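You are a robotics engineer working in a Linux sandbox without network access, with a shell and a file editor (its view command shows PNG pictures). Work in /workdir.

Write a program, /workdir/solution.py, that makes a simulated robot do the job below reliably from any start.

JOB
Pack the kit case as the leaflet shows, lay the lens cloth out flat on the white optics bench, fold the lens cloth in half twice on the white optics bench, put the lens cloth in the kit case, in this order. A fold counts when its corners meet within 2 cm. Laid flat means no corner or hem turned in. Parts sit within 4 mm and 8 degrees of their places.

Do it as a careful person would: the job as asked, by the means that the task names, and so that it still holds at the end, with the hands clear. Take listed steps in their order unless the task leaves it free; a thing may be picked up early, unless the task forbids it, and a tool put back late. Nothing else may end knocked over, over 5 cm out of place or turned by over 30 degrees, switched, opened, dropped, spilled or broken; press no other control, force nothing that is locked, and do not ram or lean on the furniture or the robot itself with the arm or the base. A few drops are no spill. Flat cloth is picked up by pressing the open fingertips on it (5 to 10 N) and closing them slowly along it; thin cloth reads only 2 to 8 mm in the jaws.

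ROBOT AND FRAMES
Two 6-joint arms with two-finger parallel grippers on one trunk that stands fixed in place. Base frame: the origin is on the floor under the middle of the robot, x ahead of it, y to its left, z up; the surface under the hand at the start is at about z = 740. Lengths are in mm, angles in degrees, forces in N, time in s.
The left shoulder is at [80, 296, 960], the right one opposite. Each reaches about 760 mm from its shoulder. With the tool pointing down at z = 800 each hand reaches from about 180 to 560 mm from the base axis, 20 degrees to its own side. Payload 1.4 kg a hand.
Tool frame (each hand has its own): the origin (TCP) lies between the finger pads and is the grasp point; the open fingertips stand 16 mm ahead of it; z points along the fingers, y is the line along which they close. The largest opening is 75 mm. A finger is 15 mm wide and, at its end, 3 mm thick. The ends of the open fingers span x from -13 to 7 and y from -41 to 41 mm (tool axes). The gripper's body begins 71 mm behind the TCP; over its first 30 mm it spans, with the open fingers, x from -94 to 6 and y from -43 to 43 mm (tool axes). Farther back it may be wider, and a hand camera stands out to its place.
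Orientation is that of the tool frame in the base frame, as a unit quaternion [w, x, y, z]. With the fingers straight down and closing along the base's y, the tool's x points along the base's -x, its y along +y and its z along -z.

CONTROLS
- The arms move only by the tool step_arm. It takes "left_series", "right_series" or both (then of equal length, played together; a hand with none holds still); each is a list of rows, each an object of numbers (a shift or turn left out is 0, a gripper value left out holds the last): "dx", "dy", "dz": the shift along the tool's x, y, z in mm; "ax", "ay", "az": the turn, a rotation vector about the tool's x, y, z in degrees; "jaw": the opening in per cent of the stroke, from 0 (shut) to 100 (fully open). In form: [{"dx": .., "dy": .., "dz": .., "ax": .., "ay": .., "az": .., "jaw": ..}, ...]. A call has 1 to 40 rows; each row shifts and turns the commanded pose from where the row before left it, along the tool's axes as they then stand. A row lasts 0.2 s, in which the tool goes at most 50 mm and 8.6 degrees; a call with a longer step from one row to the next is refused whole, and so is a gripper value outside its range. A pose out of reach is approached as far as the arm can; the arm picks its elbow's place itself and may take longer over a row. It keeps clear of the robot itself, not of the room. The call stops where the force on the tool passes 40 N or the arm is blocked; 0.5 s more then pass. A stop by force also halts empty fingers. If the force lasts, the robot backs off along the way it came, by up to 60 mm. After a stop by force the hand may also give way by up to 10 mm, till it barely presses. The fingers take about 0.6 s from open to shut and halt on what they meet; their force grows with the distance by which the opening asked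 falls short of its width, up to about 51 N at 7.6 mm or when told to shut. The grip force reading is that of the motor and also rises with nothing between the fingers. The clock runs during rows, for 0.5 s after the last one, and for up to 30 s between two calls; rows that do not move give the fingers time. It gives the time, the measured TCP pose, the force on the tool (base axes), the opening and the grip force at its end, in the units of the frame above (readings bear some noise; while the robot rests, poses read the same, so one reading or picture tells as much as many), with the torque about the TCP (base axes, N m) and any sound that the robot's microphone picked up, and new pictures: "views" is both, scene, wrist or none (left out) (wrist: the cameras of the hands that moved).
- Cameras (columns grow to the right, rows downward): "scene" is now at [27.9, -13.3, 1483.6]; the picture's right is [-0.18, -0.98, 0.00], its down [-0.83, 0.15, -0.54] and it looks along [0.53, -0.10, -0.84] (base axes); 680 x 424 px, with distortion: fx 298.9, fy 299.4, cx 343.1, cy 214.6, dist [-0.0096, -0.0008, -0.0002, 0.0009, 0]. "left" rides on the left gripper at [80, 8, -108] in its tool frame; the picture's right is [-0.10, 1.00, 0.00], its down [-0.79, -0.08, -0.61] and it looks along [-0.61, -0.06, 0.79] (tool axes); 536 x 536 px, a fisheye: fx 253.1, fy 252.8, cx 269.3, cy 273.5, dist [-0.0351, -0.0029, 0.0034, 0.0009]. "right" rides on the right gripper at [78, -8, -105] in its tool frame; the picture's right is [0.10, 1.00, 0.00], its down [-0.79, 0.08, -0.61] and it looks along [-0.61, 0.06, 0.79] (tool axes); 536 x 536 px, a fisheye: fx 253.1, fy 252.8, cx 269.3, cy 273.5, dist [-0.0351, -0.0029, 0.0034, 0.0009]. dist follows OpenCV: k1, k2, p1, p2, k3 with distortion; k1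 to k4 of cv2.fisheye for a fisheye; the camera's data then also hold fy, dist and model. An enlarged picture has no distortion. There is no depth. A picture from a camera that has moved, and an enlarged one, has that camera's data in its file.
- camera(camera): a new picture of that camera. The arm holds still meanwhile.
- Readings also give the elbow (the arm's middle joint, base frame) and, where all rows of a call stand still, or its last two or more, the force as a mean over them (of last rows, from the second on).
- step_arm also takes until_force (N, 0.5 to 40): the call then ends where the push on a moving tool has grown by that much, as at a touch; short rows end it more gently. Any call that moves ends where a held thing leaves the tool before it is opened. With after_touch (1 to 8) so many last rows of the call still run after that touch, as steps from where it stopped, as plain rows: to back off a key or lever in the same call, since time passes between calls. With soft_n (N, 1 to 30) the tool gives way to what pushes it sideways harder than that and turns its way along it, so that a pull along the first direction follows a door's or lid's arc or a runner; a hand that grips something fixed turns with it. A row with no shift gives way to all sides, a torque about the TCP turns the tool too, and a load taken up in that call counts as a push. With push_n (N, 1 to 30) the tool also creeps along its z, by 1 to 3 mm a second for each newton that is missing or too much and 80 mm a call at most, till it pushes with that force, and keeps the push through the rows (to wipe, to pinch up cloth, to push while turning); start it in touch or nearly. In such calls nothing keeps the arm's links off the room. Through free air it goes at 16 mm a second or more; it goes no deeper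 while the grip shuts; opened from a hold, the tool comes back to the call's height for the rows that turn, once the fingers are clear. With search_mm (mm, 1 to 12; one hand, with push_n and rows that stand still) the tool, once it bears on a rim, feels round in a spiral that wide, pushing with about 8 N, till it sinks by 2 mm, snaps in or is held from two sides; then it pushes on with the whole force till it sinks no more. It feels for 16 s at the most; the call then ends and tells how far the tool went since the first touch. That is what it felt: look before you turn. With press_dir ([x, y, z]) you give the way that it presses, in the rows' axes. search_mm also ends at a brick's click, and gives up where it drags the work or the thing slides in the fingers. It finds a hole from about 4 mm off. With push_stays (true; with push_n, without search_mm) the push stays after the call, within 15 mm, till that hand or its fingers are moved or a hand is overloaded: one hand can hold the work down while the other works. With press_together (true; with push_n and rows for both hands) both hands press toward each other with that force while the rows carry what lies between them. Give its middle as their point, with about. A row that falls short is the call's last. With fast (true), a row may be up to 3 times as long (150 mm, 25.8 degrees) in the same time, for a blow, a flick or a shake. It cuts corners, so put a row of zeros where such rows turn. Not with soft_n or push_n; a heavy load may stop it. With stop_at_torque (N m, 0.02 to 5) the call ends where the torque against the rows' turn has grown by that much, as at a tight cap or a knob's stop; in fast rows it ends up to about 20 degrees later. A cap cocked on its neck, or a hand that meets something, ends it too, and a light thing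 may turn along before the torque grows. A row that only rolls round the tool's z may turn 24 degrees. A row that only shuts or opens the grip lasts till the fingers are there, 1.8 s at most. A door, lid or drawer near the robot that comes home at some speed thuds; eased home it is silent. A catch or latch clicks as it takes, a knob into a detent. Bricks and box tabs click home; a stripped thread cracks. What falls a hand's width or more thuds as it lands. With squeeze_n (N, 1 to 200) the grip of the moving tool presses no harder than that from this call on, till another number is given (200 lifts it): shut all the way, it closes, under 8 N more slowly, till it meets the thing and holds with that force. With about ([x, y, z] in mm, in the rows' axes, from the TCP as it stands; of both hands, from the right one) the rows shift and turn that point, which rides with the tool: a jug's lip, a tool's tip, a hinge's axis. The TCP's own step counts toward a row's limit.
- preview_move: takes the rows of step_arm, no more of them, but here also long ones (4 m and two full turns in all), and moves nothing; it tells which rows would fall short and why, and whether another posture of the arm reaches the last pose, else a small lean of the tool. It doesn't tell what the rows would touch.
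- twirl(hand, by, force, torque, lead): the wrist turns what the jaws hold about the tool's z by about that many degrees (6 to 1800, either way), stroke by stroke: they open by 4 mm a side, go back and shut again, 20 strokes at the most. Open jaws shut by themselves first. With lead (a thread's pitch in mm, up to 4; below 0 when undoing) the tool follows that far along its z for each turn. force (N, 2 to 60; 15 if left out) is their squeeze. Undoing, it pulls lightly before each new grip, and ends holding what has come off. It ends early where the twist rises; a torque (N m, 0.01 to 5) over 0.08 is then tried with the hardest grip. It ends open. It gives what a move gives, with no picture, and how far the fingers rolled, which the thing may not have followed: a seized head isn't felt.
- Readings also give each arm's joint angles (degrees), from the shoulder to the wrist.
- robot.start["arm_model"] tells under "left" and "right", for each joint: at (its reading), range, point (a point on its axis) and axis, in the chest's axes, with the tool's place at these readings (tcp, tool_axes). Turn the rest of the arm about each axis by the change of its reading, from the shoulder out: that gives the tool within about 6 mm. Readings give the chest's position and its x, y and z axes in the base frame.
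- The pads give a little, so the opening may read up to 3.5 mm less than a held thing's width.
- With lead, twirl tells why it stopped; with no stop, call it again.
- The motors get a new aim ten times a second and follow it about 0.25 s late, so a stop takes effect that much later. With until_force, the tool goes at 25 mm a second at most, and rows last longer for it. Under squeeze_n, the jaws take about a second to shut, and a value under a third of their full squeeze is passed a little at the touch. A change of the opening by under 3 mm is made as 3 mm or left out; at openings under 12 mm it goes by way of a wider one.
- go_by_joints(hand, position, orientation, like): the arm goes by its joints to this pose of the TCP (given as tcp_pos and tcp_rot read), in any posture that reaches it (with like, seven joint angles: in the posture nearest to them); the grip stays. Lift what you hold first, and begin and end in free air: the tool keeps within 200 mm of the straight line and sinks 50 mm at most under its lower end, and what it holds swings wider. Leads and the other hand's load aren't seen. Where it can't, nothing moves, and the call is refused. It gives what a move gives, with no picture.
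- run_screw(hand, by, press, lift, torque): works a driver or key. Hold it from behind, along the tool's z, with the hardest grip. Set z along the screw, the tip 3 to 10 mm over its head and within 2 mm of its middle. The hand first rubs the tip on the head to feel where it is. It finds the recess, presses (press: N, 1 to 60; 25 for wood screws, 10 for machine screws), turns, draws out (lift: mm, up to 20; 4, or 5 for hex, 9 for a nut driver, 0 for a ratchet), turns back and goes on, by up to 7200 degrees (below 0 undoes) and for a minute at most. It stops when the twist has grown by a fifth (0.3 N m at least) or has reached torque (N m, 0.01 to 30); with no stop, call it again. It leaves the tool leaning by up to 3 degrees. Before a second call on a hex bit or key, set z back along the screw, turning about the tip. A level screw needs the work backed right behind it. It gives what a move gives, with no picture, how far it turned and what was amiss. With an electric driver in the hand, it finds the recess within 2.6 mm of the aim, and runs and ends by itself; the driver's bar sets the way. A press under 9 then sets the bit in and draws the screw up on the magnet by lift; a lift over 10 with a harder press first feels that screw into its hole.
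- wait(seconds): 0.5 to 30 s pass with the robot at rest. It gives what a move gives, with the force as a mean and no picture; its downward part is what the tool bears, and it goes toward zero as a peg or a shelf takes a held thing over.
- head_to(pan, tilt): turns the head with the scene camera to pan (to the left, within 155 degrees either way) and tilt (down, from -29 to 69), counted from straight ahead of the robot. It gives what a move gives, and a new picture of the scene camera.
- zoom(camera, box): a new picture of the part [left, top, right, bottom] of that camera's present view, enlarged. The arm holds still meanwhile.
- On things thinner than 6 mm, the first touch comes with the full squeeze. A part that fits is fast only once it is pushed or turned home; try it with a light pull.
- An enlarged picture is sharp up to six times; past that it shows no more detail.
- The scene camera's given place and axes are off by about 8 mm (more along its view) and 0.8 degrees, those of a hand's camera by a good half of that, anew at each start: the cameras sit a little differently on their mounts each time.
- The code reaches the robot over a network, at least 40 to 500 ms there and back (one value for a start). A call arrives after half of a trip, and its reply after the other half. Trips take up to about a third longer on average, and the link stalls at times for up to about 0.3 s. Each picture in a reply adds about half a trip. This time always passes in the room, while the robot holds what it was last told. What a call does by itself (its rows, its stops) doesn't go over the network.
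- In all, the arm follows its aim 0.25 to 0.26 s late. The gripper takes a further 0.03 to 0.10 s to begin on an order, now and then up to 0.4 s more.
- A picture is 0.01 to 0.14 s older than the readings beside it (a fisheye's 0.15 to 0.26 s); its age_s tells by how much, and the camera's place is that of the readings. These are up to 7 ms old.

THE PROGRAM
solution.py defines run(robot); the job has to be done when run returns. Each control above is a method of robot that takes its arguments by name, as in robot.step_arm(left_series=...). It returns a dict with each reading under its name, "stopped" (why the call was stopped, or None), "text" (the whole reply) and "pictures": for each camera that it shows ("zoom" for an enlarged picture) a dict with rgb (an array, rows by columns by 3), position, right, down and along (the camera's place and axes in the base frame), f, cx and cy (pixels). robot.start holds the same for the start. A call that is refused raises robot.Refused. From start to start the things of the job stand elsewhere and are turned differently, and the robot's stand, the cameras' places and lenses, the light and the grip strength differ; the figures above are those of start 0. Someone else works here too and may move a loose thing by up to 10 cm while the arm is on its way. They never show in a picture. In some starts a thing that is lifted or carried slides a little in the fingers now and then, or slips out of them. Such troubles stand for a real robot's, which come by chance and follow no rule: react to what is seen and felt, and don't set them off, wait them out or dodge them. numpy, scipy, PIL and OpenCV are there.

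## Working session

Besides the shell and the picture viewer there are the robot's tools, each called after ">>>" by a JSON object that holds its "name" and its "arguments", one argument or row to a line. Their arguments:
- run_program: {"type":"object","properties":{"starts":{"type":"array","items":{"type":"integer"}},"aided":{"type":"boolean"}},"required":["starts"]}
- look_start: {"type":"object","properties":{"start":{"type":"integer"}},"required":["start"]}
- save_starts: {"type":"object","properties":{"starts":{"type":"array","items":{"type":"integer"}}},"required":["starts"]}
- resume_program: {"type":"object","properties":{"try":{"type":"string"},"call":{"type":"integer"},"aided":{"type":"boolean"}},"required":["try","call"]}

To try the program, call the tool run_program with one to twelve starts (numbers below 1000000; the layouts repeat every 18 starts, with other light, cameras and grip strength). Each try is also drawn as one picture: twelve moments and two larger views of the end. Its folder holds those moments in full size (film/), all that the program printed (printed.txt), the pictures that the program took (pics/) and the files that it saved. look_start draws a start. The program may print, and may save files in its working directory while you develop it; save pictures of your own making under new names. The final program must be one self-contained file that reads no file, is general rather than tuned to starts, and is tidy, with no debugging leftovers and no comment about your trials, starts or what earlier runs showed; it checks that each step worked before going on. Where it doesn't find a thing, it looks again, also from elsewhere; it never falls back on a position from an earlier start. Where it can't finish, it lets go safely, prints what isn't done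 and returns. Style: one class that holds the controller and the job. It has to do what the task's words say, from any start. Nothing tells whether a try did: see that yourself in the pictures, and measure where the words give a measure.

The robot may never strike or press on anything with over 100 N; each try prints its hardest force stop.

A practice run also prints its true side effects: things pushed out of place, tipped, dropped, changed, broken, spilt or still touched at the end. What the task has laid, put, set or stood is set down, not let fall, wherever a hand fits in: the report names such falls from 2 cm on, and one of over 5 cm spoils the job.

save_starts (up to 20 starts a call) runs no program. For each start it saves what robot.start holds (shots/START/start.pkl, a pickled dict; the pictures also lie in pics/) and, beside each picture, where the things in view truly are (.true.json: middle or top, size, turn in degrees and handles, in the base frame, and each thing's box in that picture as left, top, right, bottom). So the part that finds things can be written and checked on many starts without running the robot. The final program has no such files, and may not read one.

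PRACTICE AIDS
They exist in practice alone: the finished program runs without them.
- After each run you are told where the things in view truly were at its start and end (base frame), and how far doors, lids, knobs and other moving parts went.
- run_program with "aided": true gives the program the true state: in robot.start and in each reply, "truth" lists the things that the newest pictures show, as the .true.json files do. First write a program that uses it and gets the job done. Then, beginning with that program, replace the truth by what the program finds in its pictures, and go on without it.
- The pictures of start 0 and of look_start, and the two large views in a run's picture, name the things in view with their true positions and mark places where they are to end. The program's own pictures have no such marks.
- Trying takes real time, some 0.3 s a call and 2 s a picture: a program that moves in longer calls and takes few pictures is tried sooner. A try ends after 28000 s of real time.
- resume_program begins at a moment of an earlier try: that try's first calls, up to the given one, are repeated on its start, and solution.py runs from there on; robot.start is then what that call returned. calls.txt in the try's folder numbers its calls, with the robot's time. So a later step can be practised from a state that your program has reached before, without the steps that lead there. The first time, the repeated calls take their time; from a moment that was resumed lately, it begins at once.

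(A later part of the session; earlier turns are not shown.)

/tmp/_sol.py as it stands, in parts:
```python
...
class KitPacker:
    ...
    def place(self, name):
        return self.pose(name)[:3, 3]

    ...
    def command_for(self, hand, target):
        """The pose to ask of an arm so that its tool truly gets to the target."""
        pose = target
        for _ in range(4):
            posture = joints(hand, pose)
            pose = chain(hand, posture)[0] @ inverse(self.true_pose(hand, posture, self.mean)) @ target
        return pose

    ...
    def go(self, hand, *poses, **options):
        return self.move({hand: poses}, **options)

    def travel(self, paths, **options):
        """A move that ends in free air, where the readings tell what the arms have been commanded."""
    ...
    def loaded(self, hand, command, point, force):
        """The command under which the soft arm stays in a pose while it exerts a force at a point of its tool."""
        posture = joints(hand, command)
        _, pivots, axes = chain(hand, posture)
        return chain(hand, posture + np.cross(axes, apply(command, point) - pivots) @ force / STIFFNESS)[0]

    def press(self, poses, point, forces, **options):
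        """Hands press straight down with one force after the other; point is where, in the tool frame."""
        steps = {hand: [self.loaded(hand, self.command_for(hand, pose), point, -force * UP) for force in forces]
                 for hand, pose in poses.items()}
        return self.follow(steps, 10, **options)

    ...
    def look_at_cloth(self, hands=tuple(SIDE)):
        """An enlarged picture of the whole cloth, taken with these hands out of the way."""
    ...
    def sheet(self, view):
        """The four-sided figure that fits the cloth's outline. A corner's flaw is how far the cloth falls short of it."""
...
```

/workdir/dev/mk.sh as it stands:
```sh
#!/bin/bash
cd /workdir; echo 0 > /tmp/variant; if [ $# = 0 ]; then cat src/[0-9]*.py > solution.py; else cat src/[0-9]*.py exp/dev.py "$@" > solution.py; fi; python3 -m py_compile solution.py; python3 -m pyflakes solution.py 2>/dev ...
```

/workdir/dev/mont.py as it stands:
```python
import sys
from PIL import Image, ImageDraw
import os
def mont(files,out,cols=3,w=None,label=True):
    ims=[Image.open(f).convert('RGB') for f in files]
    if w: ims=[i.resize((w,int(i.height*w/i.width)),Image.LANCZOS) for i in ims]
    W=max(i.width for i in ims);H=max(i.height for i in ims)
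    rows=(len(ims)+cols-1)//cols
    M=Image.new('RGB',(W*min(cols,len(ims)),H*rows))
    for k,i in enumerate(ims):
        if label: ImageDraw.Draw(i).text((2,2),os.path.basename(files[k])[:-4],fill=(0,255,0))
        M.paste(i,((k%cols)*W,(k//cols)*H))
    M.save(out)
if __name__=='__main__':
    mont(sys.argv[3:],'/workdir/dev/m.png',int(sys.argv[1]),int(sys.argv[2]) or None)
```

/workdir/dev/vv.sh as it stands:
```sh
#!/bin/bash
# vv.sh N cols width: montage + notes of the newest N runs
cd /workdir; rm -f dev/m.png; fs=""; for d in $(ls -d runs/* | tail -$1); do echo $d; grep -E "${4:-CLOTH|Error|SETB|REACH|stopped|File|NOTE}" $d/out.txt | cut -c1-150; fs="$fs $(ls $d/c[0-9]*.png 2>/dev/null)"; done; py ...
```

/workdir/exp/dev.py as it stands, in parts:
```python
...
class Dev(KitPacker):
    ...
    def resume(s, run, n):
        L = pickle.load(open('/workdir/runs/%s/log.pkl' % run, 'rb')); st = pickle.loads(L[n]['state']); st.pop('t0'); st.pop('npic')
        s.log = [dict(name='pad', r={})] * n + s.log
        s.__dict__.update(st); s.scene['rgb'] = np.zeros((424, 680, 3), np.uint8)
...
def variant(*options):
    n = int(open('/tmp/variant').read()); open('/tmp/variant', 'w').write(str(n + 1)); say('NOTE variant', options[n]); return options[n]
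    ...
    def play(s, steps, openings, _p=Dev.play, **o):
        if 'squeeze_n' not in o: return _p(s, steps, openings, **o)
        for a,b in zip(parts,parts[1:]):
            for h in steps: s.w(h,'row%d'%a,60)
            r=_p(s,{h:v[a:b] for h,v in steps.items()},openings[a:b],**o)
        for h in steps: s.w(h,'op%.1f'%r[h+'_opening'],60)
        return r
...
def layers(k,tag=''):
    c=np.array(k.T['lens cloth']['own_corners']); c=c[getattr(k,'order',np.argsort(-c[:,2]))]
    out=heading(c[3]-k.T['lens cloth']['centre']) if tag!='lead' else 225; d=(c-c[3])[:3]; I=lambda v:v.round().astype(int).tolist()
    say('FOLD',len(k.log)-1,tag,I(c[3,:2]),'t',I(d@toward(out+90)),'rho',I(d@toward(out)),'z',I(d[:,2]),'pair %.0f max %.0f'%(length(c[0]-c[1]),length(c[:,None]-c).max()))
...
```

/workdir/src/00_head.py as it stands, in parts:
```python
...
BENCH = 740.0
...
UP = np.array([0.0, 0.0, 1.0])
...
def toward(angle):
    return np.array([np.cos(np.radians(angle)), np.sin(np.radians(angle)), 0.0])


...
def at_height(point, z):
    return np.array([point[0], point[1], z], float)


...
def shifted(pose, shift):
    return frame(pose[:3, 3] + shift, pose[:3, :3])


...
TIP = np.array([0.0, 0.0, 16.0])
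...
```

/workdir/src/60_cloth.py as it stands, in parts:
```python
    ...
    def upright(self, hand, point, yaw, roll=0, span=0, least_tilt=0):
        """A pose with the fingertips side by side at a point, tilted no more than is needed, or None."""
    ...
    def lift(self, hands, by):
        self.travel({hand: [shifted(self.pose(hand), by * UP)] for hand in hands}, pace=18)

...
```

>>> {"name": "resume_program", "arguments": {
  "try": "126_start2",
  "call": 144,
  "aided": true
}}

```text
start 2: the program ran to its end; ended at 414 s after 21 calls; force stops 0; side effects: none; picture: runs/137_start2/film.png
truly, at the start (base frame, mm): vision camera middle [576.0, -184.0, 765.0], turned -124.0 degrees; camera lens middle [466.0, -75.0, 765.0], turned 121.0 degrees; dust cap middle [387.0, -229.0, 748.0], turned 40.0 degrees; lens cap middle [566.0, -73.0, 748.0], turned -89.0 degrees; lens cloth middle [431.0, 240.0, 763.0], its own corners [[408.0, 292.0, 741.0], [462.0, 242.0, 741.0], [488.0, 109.0, 741.0], [409.0, 245.0, 786.0]], 20% lying open; white optics bench top [555.0, -80.0, 740.0], turned -90.0 degrees; kit case top [410.0, -405.0, 744.0], turned -90.0 degrees; kit case middle [448.0, -405.0, 757.0], turned -90.0 degrees
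truly, at the end (base frame, mm): vision camera middle [556.0, -351.0, 769.0], turned -180.0 degrees; camera lens middle [556.0, -458.0, 769.0], turned 76.0 degrees; dust cap middle [556.0, -351.0, 798.0], turned 26.0 degrees; lens cap middle [556.0, -458.0, 796.0], turned -134.0 degrees; lens cloth middle [347.0, 35.0, 745.0], its own corners [[259.0, -33.0, 744.0], [282.0, -13.0, 753.0], [287.0, -29.0, 747.0], [257.0, -31.0, 746.0]], 29% lying open; white optics bench top [555.0, -80.0, 740.0], turned -90.0 degrees; kit case top [410.0, -405.0, 744.0], turned -90.0 degrees; kit case middle [448.0, -405.0, 757.0], turned -90.0 degrees
```

```bash
cd /workdir; dev/vv.sh 2 4 400 "NOTE (sight|fold|pin)|FOLD|Error|SETB|Setb|REACH|File"
```

```text
runs/136_start12
FOLD 179 lead [348, -5] t [-46, -11, 2] rho [2, 7, 4] z [0, 5, 2] pair 35 max 48
FOLD 180 lead [349, -6] t [-35, 0, 1] rho [4, 8, 3] z [0, 4, 2] pair 36 max 37
FOLD 181 lead [348, -5] t [-35, 1, 2] rho [5, 9, 4] z [0, 6, 2] pair 36 max 37
183 t390/61 r [370.9 -63.9 831.1] yaw 75 tilt 30 F [ -3 -14   7] op 0.0  REACH  
  File "solution.py", line 1709, in run
  File "solution.py", line 1857, in main
  File "solution.py", line 779, in travel
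    raise Setback("the move was stopped: " + reply["stopped"])
<run_path>.Setback: the move was stopped: out of reach
runs/137_start2
FOLD 149 lead [282, -15] t [-62, -45, -4] rho [-8, 1, 0] z [0, -4, 4] pair 19 max 62
FOLD 150 lead [283, -16] t [-19, -5, -1] rho [-6, -1, 0] z [8, 1, 0] pair 17 max 22
FOLD 151 lead [283, -16] t [-19, -5, -2] rho [-6, -1, 1] z [9, 2, 1] pair 17 max 22
155 t395/87 r [326.1   3.6 773.9] yaw 78 tilt 39 F [ -5 -13  18] op 0.0  REACH  
FOLD 155 lead [319, -9] t [-12, 4, -2] rho [-30, -28, 1] z [8, 3, 3] pair 17 max 34
NOTE pin [24.6  8.3 18.6] [-4.6, -12.9, 18.4] [4.6, 11.6, -11.0]
FOLD 157 lead [319, -9] t [-12, 4, -2] rho [-30, -28, 1] z [7, 3, 3] pair 16 max 33
FOLD 159 lead [319, -9] t [-12, 4, -2] rho [-30, -28, 1] z [7, 3, 3] pair 16 max 33
FOLD 160 lead [259, -33] t [3, 17, -3] rho [-30, -23, 0] z [9, 3, 1] pair 17 max 31
FOLD 165  [259, -33] t [-2, 14, -3] rho [-30, -25, 0] z [9, 3, 2] pair 18 max 32
```

View /workdir/dev/m.png

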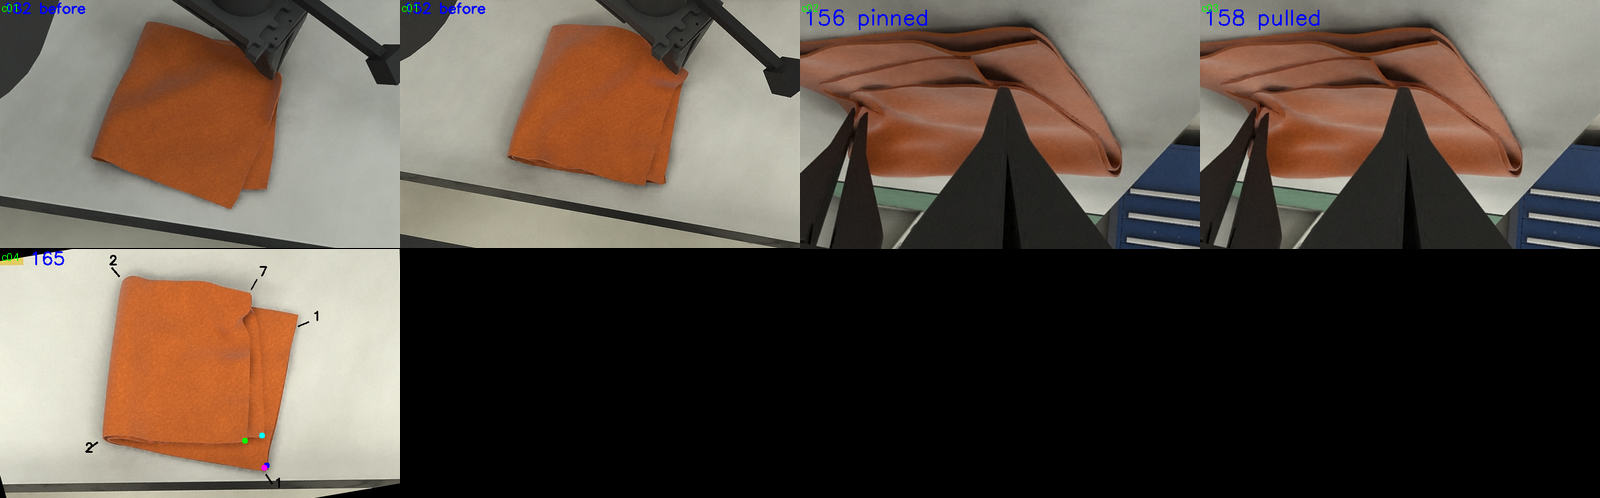

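```bash
cd /workdir
cat > exp/e54.py <<'E'
F,CL,ROLL,SP=3,12,4,44
def main(k):
    run,n,g=variant(*CASES); globals().update(g); k.resume(run,n)
    v=KitPacker.look_at_cloth(k); sh=k.sheet(v); layers(k,'lead')
    c=(np.array(k.T['lens cloth']['own_corners'])+(k.place('case')-k.T['kit case']['centre'])*[1,1,0])[k.order]
    pin=at_height(c[1]+[14,5,0],BENCH+3)
    def pose(op,yaw): return k.upright('right',pin+(op/2+1)*toward(90+yaw)+op/2*np.sin(np.radians(ROLL))*UP,yaw,ROLL,op)
    p=pose(SP,0)
    k.travel({'right':[shifted(p,z*UP) for z in (100,25)]},jaw=SP); k.w('right','over',50)
    k.go('right',p,pace=8,relative=True); k.press({'right':p},TIP,[F]); k.w('right','down',50); layers(k,'lead')
    ops=np.linspace(SP,SP-CL,4)[1:]; ops=np.r_[ops,ops[-1]]
    k.play({'right':[k.loaded('right',k.command_for('right',pose(o,-(SP-o)*1.2)),TIP,-F*UP) for o in ops]},ops,squeeze_n=200); k.w('right','closed',50); layers(k,'lead')
    k.lift(['right'],30); k.w('right','up',50); layers(k,'lead')
E
cat > exp/c.py <<'E'
CASES=[('127_start12',185,{}),('124_start12',185,dict(ROLL=8))]
E
dev/mk.sh exp/e54.py exp/c.py
```

```text
(no output)
```

>>> {"name": "resume_program", "arguments": {
  "try": "127_start12",
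  "call": 185,
  "aided": true
}}

```text
start 12: the program ran to its end; ended at 403 s after 11 calls; force stops 0; side effects: none; picture: runs/138_start12/film.png
truly, at the start (base frame, mm): vision camera middle [489.0, -26.0, 765.0], turned -128.0 degrees; camera lens middle [555.0, -95.0, 765.0], turned 78.0 degrees; dust cap middle [390.0, -163.0, 748.0], turned 20.0 degrees; lens cap middle [545.0, -181.0, 748.0], turned -34.0 degrees; lens cloth middle [534.0, 214.0, 762.0], its own corners [[513.0, 278.0, 741.0], [562.0, 211.0, 741.0], [588.0, 81.0, 741.0], [501.0, 222.0, 774.0]], 21% lying open; white optics bench top [605.0, -30.0, 740.0], turned -90.0 degrees; kit case top [460.0, -355.0, 744.0], turned -90.0 degrees; kit case middle [498.0, -355.0, 757.0], turned -90.0 degrees
truly, at the end (base frame, mm): vision camera middle [606.0, -301.0, 769.0], turned 180.0 degrees; camera lens middle [608.0, -409.0, 769.0], turned 51.0 degrees; dust cap middle [606.0, -301.0, 799.0], turned 7.0 degrees; lens cap middle [608.0, -409.0, 797.0], turned -62.0 degrees; lens cloth middle [417.0, 61.0, 744.0], its own corners [[347.0, -3.0, 741.0], [347.0, -1.0, 743.0], [344.0, -5.0, 745.0], [338.0, 4.0, 752.0]], 27% lying open; white optics bench top [605.0, -30.0, 740.0], turned -90.0 degrees; kit case top [460.0, -355.0, 744.0], turned -90.0 degrees; kit case middle [498.0, -355.0, 757.0], turned -90.0 degrees; leaflet middle [795.0, -65.0, 873.0], turned -90.0 degrees
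```

>>> {"name": "resume_program", "arguments": {
  "try": "124_start12",
  "call": 185,
  "aided": true
}}

```text
start 12: the program ran to its end; ended at 398 s after 11 calls; force stops 0; side effects: none; picture: runs/139_start12/film.png
truly, at the start (base frame, mm): vision camera middle [489.0, -26.0, 765.0], turned -128.0 degrees; camera lens middle [555.0, -95.0, 765.0], turned 78.0 degrees; dust cap middle [390.0, -163.0, 748.0], turned 20.0 degrees; lens cap middle [545.0, -181.0, 748.0], turned -34.0 degrees; lens cloth middle [534.0, 214.0, 762.0], its own corners [[513.0, 278.0, 741.0], [562.0, 211.0, 741.0], [588.0, 81.0, 741.0], [501.0, 222.0, 774.0]], 21% lying open; white optics bench top [605.0, -30.0, 740.0], turned -90.0 degrees; kit case top [460.0, -355.0, 744.0], turned -90.0 degrees; kit case middle [498.0, -355.0, 757.0], turned -90.0 degrees
truly, at the end (base frame, mm): vision camera middle [606.0, -301.0, 769.0], turned 180.0 degrees; camera lens middle [608.0, -409.0, 769.0], turned 51.0 degrees; dust cap middle [606.0, -301.0, 799.0], turned 7.0 degrees; lens cap middle [608.0, -409.0, 797.0], turned -62.0 degrees; lens cloth middle [403.0, 63.0, 745.0], its own corners [[335.0, -6.0, 741.0], [334.0, -2.0, 743.0], [334.0, -9.0, 747.0], [325.0, 10.0, 747.0]], 27% lying open; white optics bench top [605.0, -30.0, 740.0], turned -90.0 degrees; kit case top [460.0, -355.0, 744.0], turned -90.0 degrees; kit case middle [498.0, -355.0, 757.0], turned -90.0 degrees; leaflet middle [795.0, -65.0, 873.0], turned -90.0 degrees
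```

```bash
cd /workdir; dev/vv.sh 2 4 400 "NOTE (sight|fold|pin)|FOLD|Error|SETB|Setb|REACH|File"
```

```text
runs/138_start12
FOLD 187 lead [344, -10] t [-19, -1, -1] rho [-1, 5, 0] z [3, 7, 2] pair 20 max 20
FOLD 192 lead [347, -8] t [-20, -1, -1] rho [0, 6, 0] z [6, 2, 1] pair 20 max 21
FOLD 194 lead [348, 0] t [-13, -2, -1] rho [-1, 4, -1] z [15, 2, 1] pair 17 max 20
FOLD 196 lead [347, -3] t [-11, -1, -1] rho [1, 4, -1] z [11, 4, 2] pair 13 max 16
runs/139_start12
FOLD 187 lead [332, -14] t [-21, -1, -4] rho [-7, 2, -1] z [4, 7, 2] pair 23 max 23
FOLD 192 lead [335, -12] t [-21, -1, -4] rho [-5, 3, -1] z [5, 1, 1] pair 21 max 22
FOLD 194 lead [336, -3] t [-16, -1, -4] rho [-2, 3, -2] z [9, 1, 1] pair 18 max 19
FOLD 196 lead [335, -6] t [-18, 1, -4] rho [-4, 3, -2] z [6, 6, 2] pair 21 max 21
```

View /workdir/dev/m.png

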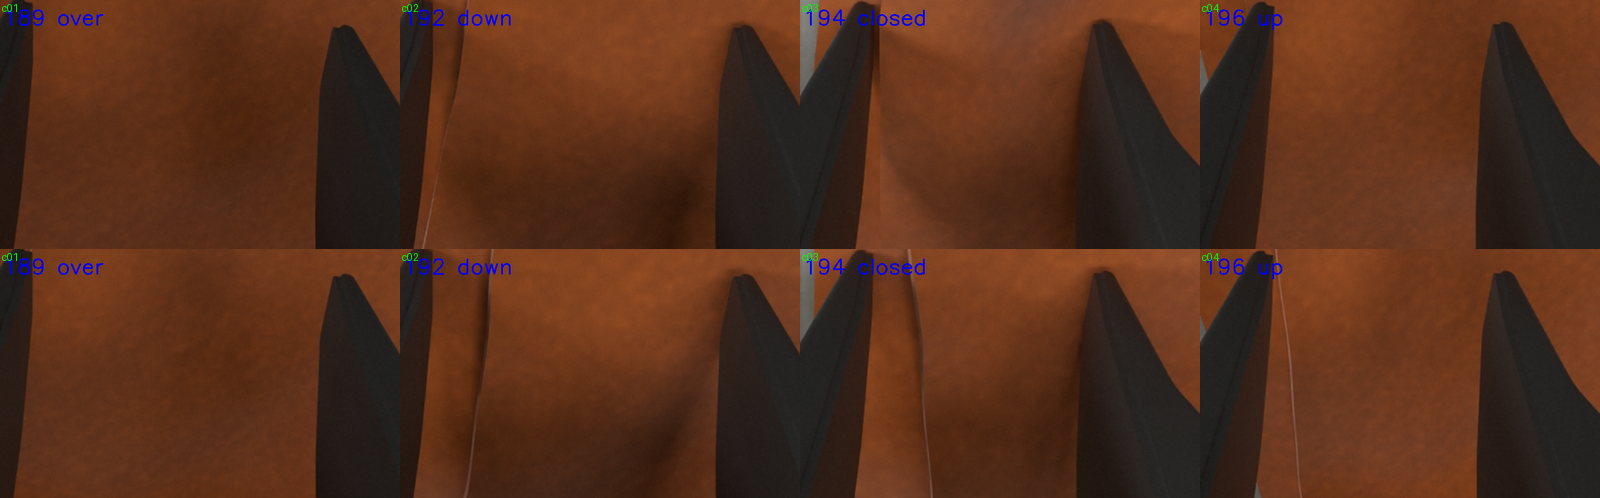

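```bash
cd /workdir && wc -l src/*.py && cat src/80_fold.py
```

```text
  294 src/00_head.py
  376 src/10_core.py
  142 src/20_motion.py
  119 src/30_find.py
  242 src/40_pack.py
  113 src/50_see_cloth.py
  118 src/60_cloth.py
  108 src/70_spread.py
  108 src/80_fold.py
   42 src/90_run.py
 1662 total

    # ------------------------------------------------------------------ folding and stowing the cloth

    def fold(self, _, sheet):
        """Both hands lift the cloth by its middle line, so that its halves hang side by side, and lay these down as one."""
        ahead, inset, span = self.axis(sheet), 14, 46
        ends = {"left": sheet.far_left.tip + sheet.near_left.tip, "right": sheet.far_right.tip + sheet.near_right.tip}
        spots = {hand: ends[hand] / 2 - side * inset * toward(ahead + 90) for hand, side in SIDE.items()}
        skew = ahead + PHI
        self.pinch({hand: Pinch(spots[hand] + span / 2 * toward(skew), skew + 180, skew - 90 * side, span, 0, 0)
                    for hand, side in SIDE.items()}, 0)
        x, y, edge = (self.tip("left") + self.tip("right"))[0] / 2, self.work_place()[1] + 40, self.front_edge
        width = length(self.tip("left") - self.tip("right")) + 14
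        def both(pace, *way):
            self.lead({hand: [(np.array([x, y + side * width / 2, BENCH + z]), -90 * side) for x, z in way]
                       for hand, side in SIDE.items()}, pace, rest=1)
        self.lift(SIDE, 60)
        both(18, (x, 120), (x - 40, 175))
        both(22, (edge - 30, 175), (edge - 30, 95))
        both(16, (edge + 40, 85), (edge + 120, 50), (edge + XE, 12))
        self.turn_over()

    def turn_over(self):
        """The left hand leads its end of the crease round to the other end, so that its half rolls over like a page."""
        start, end = self.tip("left"), self.tip("right")
        pivot, half = at_height((start + end) / 2 + [10, -10, 0], BENCH), length(start - end) / 2
        def swing(*way):
            self.lead({"left": [(pivot + (half + out) * toward(angle) + z * UP, angle - 185) for angle, out, z in way]},
                      pace=14, rest=1)
        self.open_and_rise(["right"])
        self.park(["right"])
        swing(*[(angle, OUT, LOW) for angle in range(101, 198, 16)])
        swing((213, 2, 40), (228, RAD / 2 - 4, 55), (243, RAD - 8, SWING))
        expected = [Corner(pivot + 190 * toward(angle), out, 0) for angle, out in ((214, 210), (228, 225))]
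        upper, lower = self.sight(self.look_at_cloth([]), expected, 30)
        angle = 243 + np.clip((lower.tip - upper.tip) @ toward(-50) + 7, 15, 90) / 3.7
        swing((angle, RAD - 8, SWING))
        swing((angle + 3, RAD - 4, 45), (angle + 5, RAD, 25))
        self.open_and_rise(["left"])

    def slide(self, sheet, goal, by):
        """The left hand presses its open fingers on the folded cloth and turns it while it moves its middle to the goal."""
        middle = np.mean([corner.tip for corner in sheet], 0)
        way = [self.tilted("left", at_height(middle + share * (goal - middle), BENCH + 4), (share - 0.5) * by - 25, 0)
               for share in np.linspace(0, 1, 24)]
        self.travel({"left": [shifted(way[0], lift * UP) for lift in (100, 25)]}, jaw=72)
        self.go("left", way[0], pace=10, relative=True)
        self.press({"left": way[0]}, TIP, [7])
        self.follow({"left": [self.loaded("left", self.command_for("left", pose), TIP, -7 * UP) for pose in way]}, 12, rest=1)
        self.press({"left": self.pose("left")}, TIP, [4, 0])
        self.lift(["left"], 70)
        self.crease += by

    def stow(self, view, sheet):
        """Draws the folded cloth by its spine over the tray's wall; if it hung free, its inner half would fall out."""
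        def plan(hand, corners):
            near, far = (corner.tip for corner in corners)
            out = heading(far - near) - 90
            return self.choose_pinch(hand, (near + far) / 2 - 25 * toward(out), out, (0, 12, -12), (90,), 45)
        self.look_for()
        self.pinch_by_sight({"right": [sheet.near_right, sheet.far_right]}, plan)
        tray = self.pose("case") @ frame(TRAY)
        ahead, start = heading(tray[:3, 0]), apply(inverse(tray), self.tip("right"))
        way = [start + 12 * UP] + [(0, y, z) for y, z in ((240, 22), (165, 32), (130, 58), (80, 58), (40, 51), (-10, 41), (-55, 18))
                                   if y < start[1] - 10]
        self.lead({"right": [(apply(tray, point), ahead) for point in way]}, pace=18)
        self.open_and_rise(["right"])

    def out_of_place(self, sheet):
        """Where the folded cloth has to go and by how much it has to turn for the next step, or None if it lies well."""
        self.crease += wrap(self.axis(sheet) - self.crease, 90)
        tray = apply(self.pose("case"), TRAY)
        x, facing = (self.work_place()[0] + CLOTH / 2, 90) if self.folds == 1 else (tray[0], -90)
        goal, by = np.array([x, max(self.case_side() + 170, 30), BENCH]), wrap(facing - self.crease)
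        miss = np.abs(goal - np.mean([corner.tip for corner in sheet], 0))
        return (goal, 1.06 * by) if abs(by) > 12 or miss[0] > 18 * self.folds or miss[1] > 45 else None

    def put_cloth_away(self):
        """Looks at the cloth after every step, and takes the step that its state calls for."""
        smoothed = False
        for _ in range(24):
            view = self.look_at_cloth()
            sheet = self.sheet(view)
            folds = self.count_folds(view, sheet)
            self.folds = -1 if folds is None or folds > self.folds + 1 else folds
            if self.folds == 2 and self.over_tray(self.hem(view)[0], 8):
                return
            curled = [corner for corner in sheet if corner.flaw > 9] if self.folds == 0 and not smoothed else []
            smoothed = len(curled) > 0
            shift = self.out_of_place(sheet) if self.folds > 0 else None
            for corner in curled:
                self.smooth(corner)
            if shift:
                self.slide(sheet, *shift)
            elif not smoothed:
                (self.spread, self.fold, self.fold, self.stow)[self.folds + 1](view, sheet)
        raise Setback("the cloth does not stay in shape")

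    def drop_off(self, hands):
        """Lays cloth that these hands hold down well inside of the bench, with one hand alone."""
        keeper = min(hands, key=lambda hand: -SIDE[hand])
        if self.tip(keeper)[0] < self.front_edge + 60 and len(hands) == 2:
            self.lead({hand: [(self.tip(hand) + [90, 0, 40], self.yaw(hand))] for hand in hands})
        self.grip([OTHER[keeper]], 20, 40)
        self.park([OTHER[keeper]])
        self.trail(keeper, 0)
        self.lead({keeper: [(at_height(self.tip(keeper) + [0, 15 * SIDE[keeper], 0], BENCH + 35), 0)]})
        self.open_and_rise([keeper])
```

```bash
cd /workdir && cat exp/e52.py exp/e53.py exp/e54.py && cat dev/mk.sh
```

```text
MODE,BY,DEP='',0,25
def main(k):
    run,n,g=variant(*CASES); globals().update(g); k.resume(run,n)
    v=KitPacker.look_at_cloth(k); sh=k.sheet(v)
    if run.startswith('065'): k.fold(v,sh); k.look_at_cloth(); return
    tray=k.pose('case')@frame(TRAY); ahead=heading(tray[:3,0])
    if BY:
        k.slide(sh,np.array([tray[0,3],max(k.case_side()+170,0),BENCH]),BY); v=k.look_at_cloth(); sh=k.sheet(v)
    if MODE=='O':
        O=min(sh,key=lambda c:c.tip[1]); g=k.choose_pinch('right',O.tip-28*toward(O.out),O.out,(0,12,-12),(90,),48)
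        way=[(0,240,22),(0,185,40),(0,150,75),(0,80,85),(0,40,80),(-10,0,65),(-35,-35,45),(-62,-62,18)]; yaws=[0,0,0,0,0,-10,-25,-40]
    else:
        out=heading(sh.far_right.tip-sh.near_right.tip)-90; g=k.choose_pinch('right',(sh.far_right.tip+sh.near_right.tip)/2-DEP*toward(out),out,(0,12,-12),(90,),45)
        way=[(0, y, z) for y, z in ((240, 22), (165, 32), (130, 58), (80, 58), (40, 51), (-10, 41), (-55, 18))]; yaws=[0]*7
    k.pinch({'right':g},8); layers(k,'pinched')
    k.lift(['right'],12); k.cl('up',k.tip('right')+[0,70,0],130); layers(k,'up')
    for i,(p,yaw) in enumerate(zip(way,yaws)):
        k.lead({'right':[(apply(tray,p),ahead+yaw)]},18); layers(k,str(p))
        if i in (3,4,5): k.cl(str(p),k.tip('right')+[0,70,0],130)
    k.open_and_rise(['right']); k.look_at_cloth()
HF,HP,LEFT,YAW=45,40,4,80
def main(k):
    run,n,g=variant(*CASES); globals().update(g); k.resume(run,n)
    start, end = k.tip("left"), k.tip("right")
    pivot, half = at_height((start + end) / 2 + [10, -7, 0], BENCH), length(start - end) / 2
    def swing(*way):
        k.lead({"left": [(pivot + (half+out) * toward(angle) + z * UP, angle - 185) for angle, out, z in way]}, pace=14, rest=1)
    def C(): return (np.array(k.T['lens cloth']['own_corners'])+(k.place('case')-k.T['kit case']['centre'])*[1,1,0])[k.order]
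    T=toward(-45)
    k.open_and_rise(["right"]); k.park(["right"]); k.face(pivot-[60,60,0]); k.turning=1
    swing((101,0,45),(117,0,45),(133,0,45),(149,2,HF),(165,2,HF),(181,2,HF),(197,2,HF),(213,2,40),(228,-1,55),(243,-2,65))
    c=C(); a=243+((c[3]-c[1])@T+4)/3.7
    swing((a,-2,65)); a+=(65-HP)/8; swing((a,3,HP)); k.cl('before',pivot-[70,80,0],110); c=C()
    p=at_height(c[1]+[14,11,0],BENCH+3); way=[k.tilted('right',p+z*UP,YAW,36) for z in (60,22,3)]
    k.travel({'right':[shifted(way[0],[0,-80,60])]+way[:2]},jaw=0); k.go('right',way[2],pace=8,relative=True); k.press({'right':way[2]},TIP,[5]); layers(k,'lead')
    say('NOTE pin',k.tip('right')-p,k.reply['right_contact_force'],k.reply['left_contact_force']); k.w('right','pinned',100)
    a+=((c[1]-c[0])@T-LEFT)/3.5; swing((a,3,HP)); k.w('right','pulled',100)
    swing((a+1,5,22))
    k.travel({'right':[way[1],shifted(way[0],[0,-80,60])]},pace=14); layers(k,'lead'); k.turning=0
    k.open_and_rise(['left']); k.look_at_cloth()
F,CL,ROLL,SP=3,12,4,44
def main(k):
    run,n,g=variant(*CASES); globals().update(g); k.resume(run,n)
    v=KitPacker.look_at_cloth(k); sh=k.sheet(v); layers(k,'lead')
    c=(np.array(k.T['lens cloth']['own_corners'])+(k.place('case')-k.T['kit case']['centre'])*[1,1,0])[k.order]
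    pin=at_height(c[1]+[14,5,0],BENCH+3)
    def pose(op,yaw): return k.upright('right',pin+(op/2+1)*toward(90+yaw)+op/2*np.sin(np.radians(ROLL))*UP,yaw,ROLL,op)
    p=pose(SP,0)
    k.travel({'right':[shifted(p,z*UP) for z in (100,25)]},jaw=SP); k.w('right','over',50)
    k.go('right',p,pace=8,relative=True); k.press({'right':p},TIP,[F]); k.w('right','down',50); layers(k,'lead')
    ops=np.linspace(SP,SP-CL,4)[1:]; ops=np.r_[ops,ops[-1]]
    k.play({'right':[k.loaded('right',k.command_for('right',pose(o,-(SP-o)*1.2)),TIP,-F*UP) for o in ops]},ops,squeeze_n=200); k.w('right','closed',50); layers(k,'lead')
    k.lift(['right'],30); k.w('right','up',50); layers(k,'lead')
#!/bin/bash
cd /workdir; echo 0 > /tmp/variant; if [ $# = 0 ]; then cat src/[0-9]*.py > solution.py; else cat src/[0-9]*.py exp/dev.py "$@" > solution.py; fi; python3 -m py_compile solution.py; python3 -m pyflakes solution.py 2>/dev/null | grep -v redefin | head
```

```bash
cd /workdir && cat src/50_see_cloth.py src/60_cloth.py
```

```text
    # ------------------------------------------------------------------ seeing the cloth

    def hem(self, view):
        """The cloth's outline as points 2 mm apart, anticlockwise, and which of them border on something bright."""
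        mask = cv2.morphologyEx(coloured(view, "cloth").astype(np.uint8), cv2.MORPH_CLOSE, disc(2))
        rims = [rim[:, 0] for rim in cv2.findContours(mask, cv2.RETR_EXTERNAL, cv2.CHAIN_APPROX_NONE)[0]]
        rims = [rim for rim in rims if len(rim) > 60 and length(self.on_level(view, rim.mean(0)) - [450, 0, BENCH]) < 750]
        if not rims:
            raise Setback("the cloth is not in sight")
        pixels = ndimage.gaussian_filter1d(max(rims, key=cv2.contourArea).astype(float), 0.8, 0, mode="wrap")
        points = self.on_level(view, pixels, BENCH + 2)
        run = np.cumsum(length(points - np.roll(points, 1, 0)))
        points = np.transpose([np.interp(np.arange(0, run[-1], 2.0), run, axis, period=run[-1]) for axis in points.T])
        outward = np.cross(unit(np.roll(points, -2, 0) - np.roll(points, 2, 0)), UP)
        beside = self.project(view, points + 4 * outward)
        return points, in_picture(view, beside) & ~sample(coloured(view, "lens"), beside, 0)

    def corners(self, view):
        """The pointed places of the cloth's outline: tip, heading outward, and how unlike a true corner each is."""
        points, free = self.hem(view)
        ahead, behind = ([np.roll(points, side * step, 0) for step in (3, 8, 13, 30)] for side in (-1, 1))
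        first, second = unit(ahead[2] - ahead[0]), unit(behind[2] - behind[0])
        angle = np.degrees(np.arctan2(np.cross(first, second)[:, 2], (first * second).sum(1))) % 360
        jut = np.cross(points - behind[0], unit(ahead[0] - behind[0]))[:, 2]
        jut += np.cross(points - behind[1], unit(ahead[1] - behind[1]))[:, 2]
        found = []
        for i in np.flatnonzero((jut == ndimage.maximum_filter1d(jut, 11, mode="wrap")) & (jut > 7) & free):
            bent = sum(abs(np.cross(way[i], spot[i] - side[0][i])[2])
                       for way, side in ((first, ahead), (second, behind)) for spot in (points, side[1]))
            apex = crossing(ahead[2][i], ahead[3][i] - ahead[2][i], behind[2][i], behind[3][i] - behind[2][i])
            tip, reach = (apex, 3) if length(apex - points[i]) < 12 else (points[i], 2)
            out = heading(unit(tip - ahead[reach][i]) + unit(tip - behind[reach][i]))
            found.append(Corner(tip, out, abs(angle[i] - 88) / 15 + bent / 3))
        return found

    def sight(self, view, corners, radius):
        """These corners as a new picture shows them; those that it does not show stay as they are."""
        seen = self.corners(view)
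        def mismatch(old, new):
            return length(new.tip - old.tip) / radius + abs(wrap(new.out - old.out)) / 45 + new.flaw / 6
        return [min(seen + [old], key=lambda new: 1.7 if new is old else mismatch(old, new)) for old in corners]

    def edge(self, view, middle, out, half):
        """A point on, and the direction of, an edge of the cloth that is expected at a place, facing the heading out."""
        points, free = self.hem(view)
        along = toward(out + 90)
        near = free & (np.abs((points - middle) @ turn(out * UP))[:, :2] < (25, half)).all(1)
        near &= unit(np.roll(points, -3, 0) - np.roll(points, 3, 0)) @ along > 0.9
        if near.sum() < half / 4:
            return middle, along
        point, way = line_through(points[near])
        return crossing(point, way, middle, toward(out)), way * np.sign(way @ along)

    def look_at_cloth(self, hands=tuple(SIDE)):
        """An enlarged picture of the whole cloth, taken with these hands out of the way."""
        self.park(hands)
        for aside in (80, 400, -300):
            self.face([450, aside, BENCH])
            try:
                points = self.hem(self.scene)[0]
            except Setback:
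                continue
            return self.close_up((points[:, None] + box((-30, 30), (-30, 30), (0,))).reshape(-1, 3))
        raise Setback("the cloth is not in sight")

    def sheet(self, view):
        """The four-sided figure that fits the cloth's outline. A corner's flaw is how far the cloth falls short of it."""
        points = self.hem(view)[0]
        outs = wrap(cv2.minAreaRect(points[:, :2].astype(np.float32))[2], 90) + np.array([45, 135, -135, -45])
        ends = [np.argmax(points @ toward(out)) for out in outs]
        sides = [np.array_split(stretch(points, first, last), 8) for first, last in zip(ends, np.roll(ends, -1))]
        tips = [crossing(*line_through(np.concatenate(sides[i - 1][4:7])), *line_through(np.concatenate(sides[i][1:4])))
                for i in range(4)]
        return Sheet(*(Corner(tip, out, length(points - tip).min()) for tip, out in zip(tips, outs)))

    @staticmethod
    def axis(sheet):
        """The heading from a sheet's near side to its far side, to judge by all four sides."""
        far_left, near_left, near_right, far_right = (corner.tip for corner in sheet)
        ahead, left = far_left + far_right - near_left - near_right, far_left + near_left - far_right - near_right
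        return heading(ahead + np.cross(left, UP))

    def measure(self, view, sheet):
        """The lengths of a sheet's left, near, right and far side, and how far the hem strays from them."""
        points = self.hem(view)[0]
        tips = np.array([corner.tip for corner in sheet])
        sides = np.roll(tips, -1, 0) - tips
        inside = np.cross(unit(sides), points[:, None] - tips)[..., 2].min(1)
        return length(sides), np.abs(inside[length(points[:, None] - tips).min(1) > 40]).max(initial=0)

    def count_folds(self, view, sheet):
        """How often the cloth is neatly folded, to judge by its outline: 0 if it is spread, None if it is in disorder."""
        sides, stray = self.measure(view, sheet)
        whole, half = np.abs(sides - CLOTH - 3) < 11, np.abs(sides - CLOTH / 2 - 4) < 16
        if whole.all() and stray < 8:
            return 0
        if any(half[i::2].all() and whole[1 - i::2].all() for i in (0, 1)) and stray < 12:
            return 1
        return 2 if half.all() and stray < 15 else None

    def near_hems(self, view):
        """Pairs of a left and a right corner with a straight edge between them that faces the robot, the best first."""
        points, options = self.hem(view)[0], []
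        if cv2.contourArea(points[:, :2].astype(np.float32)) < 0.57 * CLOTH ** 2:
            return []
        for left, right in itertools.permutations(self.corners(view), 2):
            edge = right.tip - left.tip
            between = stretch(points, *(np.argmin(length(points - corner.tip)) for corner in (left, right)))
            bent, skew = np.abs(np.cross(unit(edge), between - left.tip)[:, 2]).max(), abs(wrap(heading(edge) + 90))
            if 190 < length(edge) < CLOTH + 30 and skew < 50 and bent < 30:
                options.append((left.flaw + right.flaw + abs(length(edge) - CLOTH) / 8 + bent / 4 + skew / 15, left, right))
        return [option[1:] for option in sorted(options, key=lambda option: option[0])]

    # ------------------------------------------------------------------ handling cloth

    def tip(self, hand):
        return apply(self.pose(hand), TIP)

    def yaw(self, hand):
        return wrap(heading(self.pose(hand)[:3, 1]) - 90)

    def holds_cloth(self, hand):
        return 0.9 < self.opening(hand) < 15 and self.reply[hand + "_grip_force"] > 2

    def upright(self, hand, point, yaw, roll=0, span=0, least_tilt=0):
        """A pose with the fingertips side by side at a point, tilted no more than is needed, or None."""
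        body, other = self.hand_points(hand, span), OTHER[hand]
        neighbour = apply(self.pose(other), np.r_[self.hand_points(other, 0)[::5], [-WRIST_TO_TCP]])
        for tilt in np.arange(least_tilt, 43, 3):
            axes = tool_axes(yaw, tilt, roll)
            pose = frame(point - axes @ TIP + 6 * abs(axes[2, 0]) * UP, axes)
            if self.first_in_reach(hand, [pose], 5) is not None:
                points = apply(pose, body)
                wrists = length(apply(pose, -WRIST_TO_TCP) - neighbour[-1])
                if self.clearance(points) > 4 and wrists > 175 and length(points[::5, None] - neighbour).min() > 45 - 1.2 * least_tilt:
                    return pose
        return None

    def pinch_pose(self, hand, grasp):
        """The pose in which a hand begins to shut: the inner finger rests on the cloth, the outer on the bench."""
        spot, out, yaw, span, least_tilt, roll = grasp
        middle = self.ground(spot) + UP + span / 2 * toward(out)
        return self.upright(hand, middle, yaw, roll * np.sign(wrap(yaw - out)), span, least_tilt)

    def choose_pinch(self, hand, spot, out, swings, yaws=(90, -90), span=48, least_tilt=0, roll=3.5):
        """The most upright pinch at a spot, turned by one of the swings from the heading out, or None."""
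        options = []
        for swing, yaw in itertools.product(swings, yaws):
            room = (spot[0] - self.front_edge - 6) / max(-toward(out + swing)[0], 0.01)
            grasp = Pinch(spot, out + swing, out + swing + yaw, np.clip(room, 28, span), least_tilt, roll)
            pose = self.pinch_pose(hand, grasp)
            if pose is not None:
                twist = abs(np.degrees(joints(hand, pose)[5]))
                options.append((max(np.degrees(np.arccos(-pose[2, 2])), 12) + 0.3 * abs(swing) + 0.03 * twist, grasp))
        return min(options, key=lambda option: option[0])[1] if options else None

    def hover(self, grasps, **options):
        """Brings open hands over the places of their pinches, and gives the poses in which these begin."""
        poses = {hand: grasp and self.pinch_pose(hand, grasp) for hand, grasp in grasps.items()}
        if any(pose is None for pose in poses.values()):
            raise Setback("a hand cannot get at the cloth")
        far = max(length((pose[:3, 3] - self.place(hand))[:2]) for hand, pose in poses.items()) > 40
        ways = {hand: [shifted(pose, lift * UP) for lift in (100, 55)[not far:]] for hand, pose in poses.items()}
        self.travel(ways, jaw=min(grasp.span for grasp in grasps.values()), **options)
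        return poses

    def gather(self, grasps, poses, span):
        """Presses the open fingertips down and closes them slowly, going on where a call is cut short."""
        force = FORCE
        for _ in range(4):
            openings = np.r_[np.arange(min(span, *map(self.opening, poses)), 2, -3.9), np.zeros(6)]
            loads = force * np.minimum(np.arange(len(openings))[::-1] / 3, 1)
            ways = {hand: [shifted(poses[hand], -SLIDE * (grasp.roll > 0) * (span - opening) * toward(grasp.out)) for opening in openings]
                    for hand, grasp in grasps.items()}
            self.press({hand: way[0] for hand, way in ways.items()}, TIP, [force])
            steps = {hand: [self.loaded(hand, self.command_for(hand, pose), TIP, -load * UP) for pose, load in zip(way, loads)]
                     for hand, way in ways.items()}
            if not self.play(steps, openings, squeeze_n=200)["stopped"]:
                return

    def pinch(self, grasps, farther):
        """Hands pinch up the cloth; one that got nothing reaches farther in."""
        for _ in range(3):
            span = min(grasp.span if grasp else 0 for grasp in grasps.values())
            poses = self.hover({hand: grasp and grasp._replace(span=span) for hand, grasp in grasps.items()})
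            self.travel({hand: [shifted(pose, 24 * UP)] for hand, pose in poses.items()})
            self.move({hand: [pose] for hand, pose in poses.items()}, pace=10, relative=True)
            self.gather(grasps, poses, span)
            grasps = {hand: grasp._replace(spot=grasp.spot - farther * toward(grasp.out))
                      for hand, grasp in grasps.items() if not self.holds_cloth(hand)}
            if not grasps:
                return
            self.rise(grasps, BENCH + 50, pace=8, jaw=20)
        raise Setback("the fingers did not get hold of the cloth")

    def pinch_by_sight(self, corners, plan):
        """Each hand looks at its corners from close by; plan(hand, corners) gives the pinch."""
        self.hover({hand: plan(hand, own) for hand, own in corners.items()}, rest=1, views="wrist")
        seen = {hand: self.sight(self.view(self.reply, hand), own, 18) for hand, own in corners.items()}
        if all(new is old for hand in corners for new, old in zip(seen[hand], corners[hand])):
            raise Setback("the cloth is not where it was")
        self.pinch({hand: plan(hand, own) for hand, own in seen.items()}, 8)

    @staticmethod
    def tilt_apart(apart):
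        """The least tilt that keeps two hands clear of each other, if they face each other this far apart."""
        return np.clip((272 - apart) / 4.8, 0, 36)

    def tilted(self, hand, point, yaw, least_tilt):
        """A pose with the fingertips at a point, tilted or leant as the reach needs."""
        way = point - SHOULDER * [1, SIDE[hand], 1]
        aside = np.clip(yaw - heading(way), -102, 102)
        tilts = np.arange(max(least_tilt, 6), max(least_tilt + 1, np.clip(90 - abs(aside), 7, 38)), 3)
        poses = [frame(point, tool_axes(heading(way) + aside, tilt)) @ frame(-TIP) for tilt in tilts]
        pose = self.first_in_reach(hand, poses, 5)
        return self.leaning(hand, poses[-1 if length(way) > 450 else 0], 5) if pose is None else pose

    def lead(self, ways, pace=30, least_tilt=0, **options):
        """Leads fingertips that hold cloth through lists of points, each with a yaw."""
        paths = {hand: [self.tilted(hand, point, yaw, least_tilt) for point, yaw in way] for hand, way in ways.items()}
        self.travel(paths, pace=pace, **options)
        if not all(map(self.holds_cloth, ways)):
            raise Setback("the cloth slipped out of the fingers")

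    def lift(self, hands, by):
        self.travel({hand: [shifted(self.pose(hand), by * UP)] for hand in hands}, pace=18)

    def open_and_rise(self, hands):
        self.grip(hands, 8, 16, 24, 36)
        self.lift(hands, 70)
```

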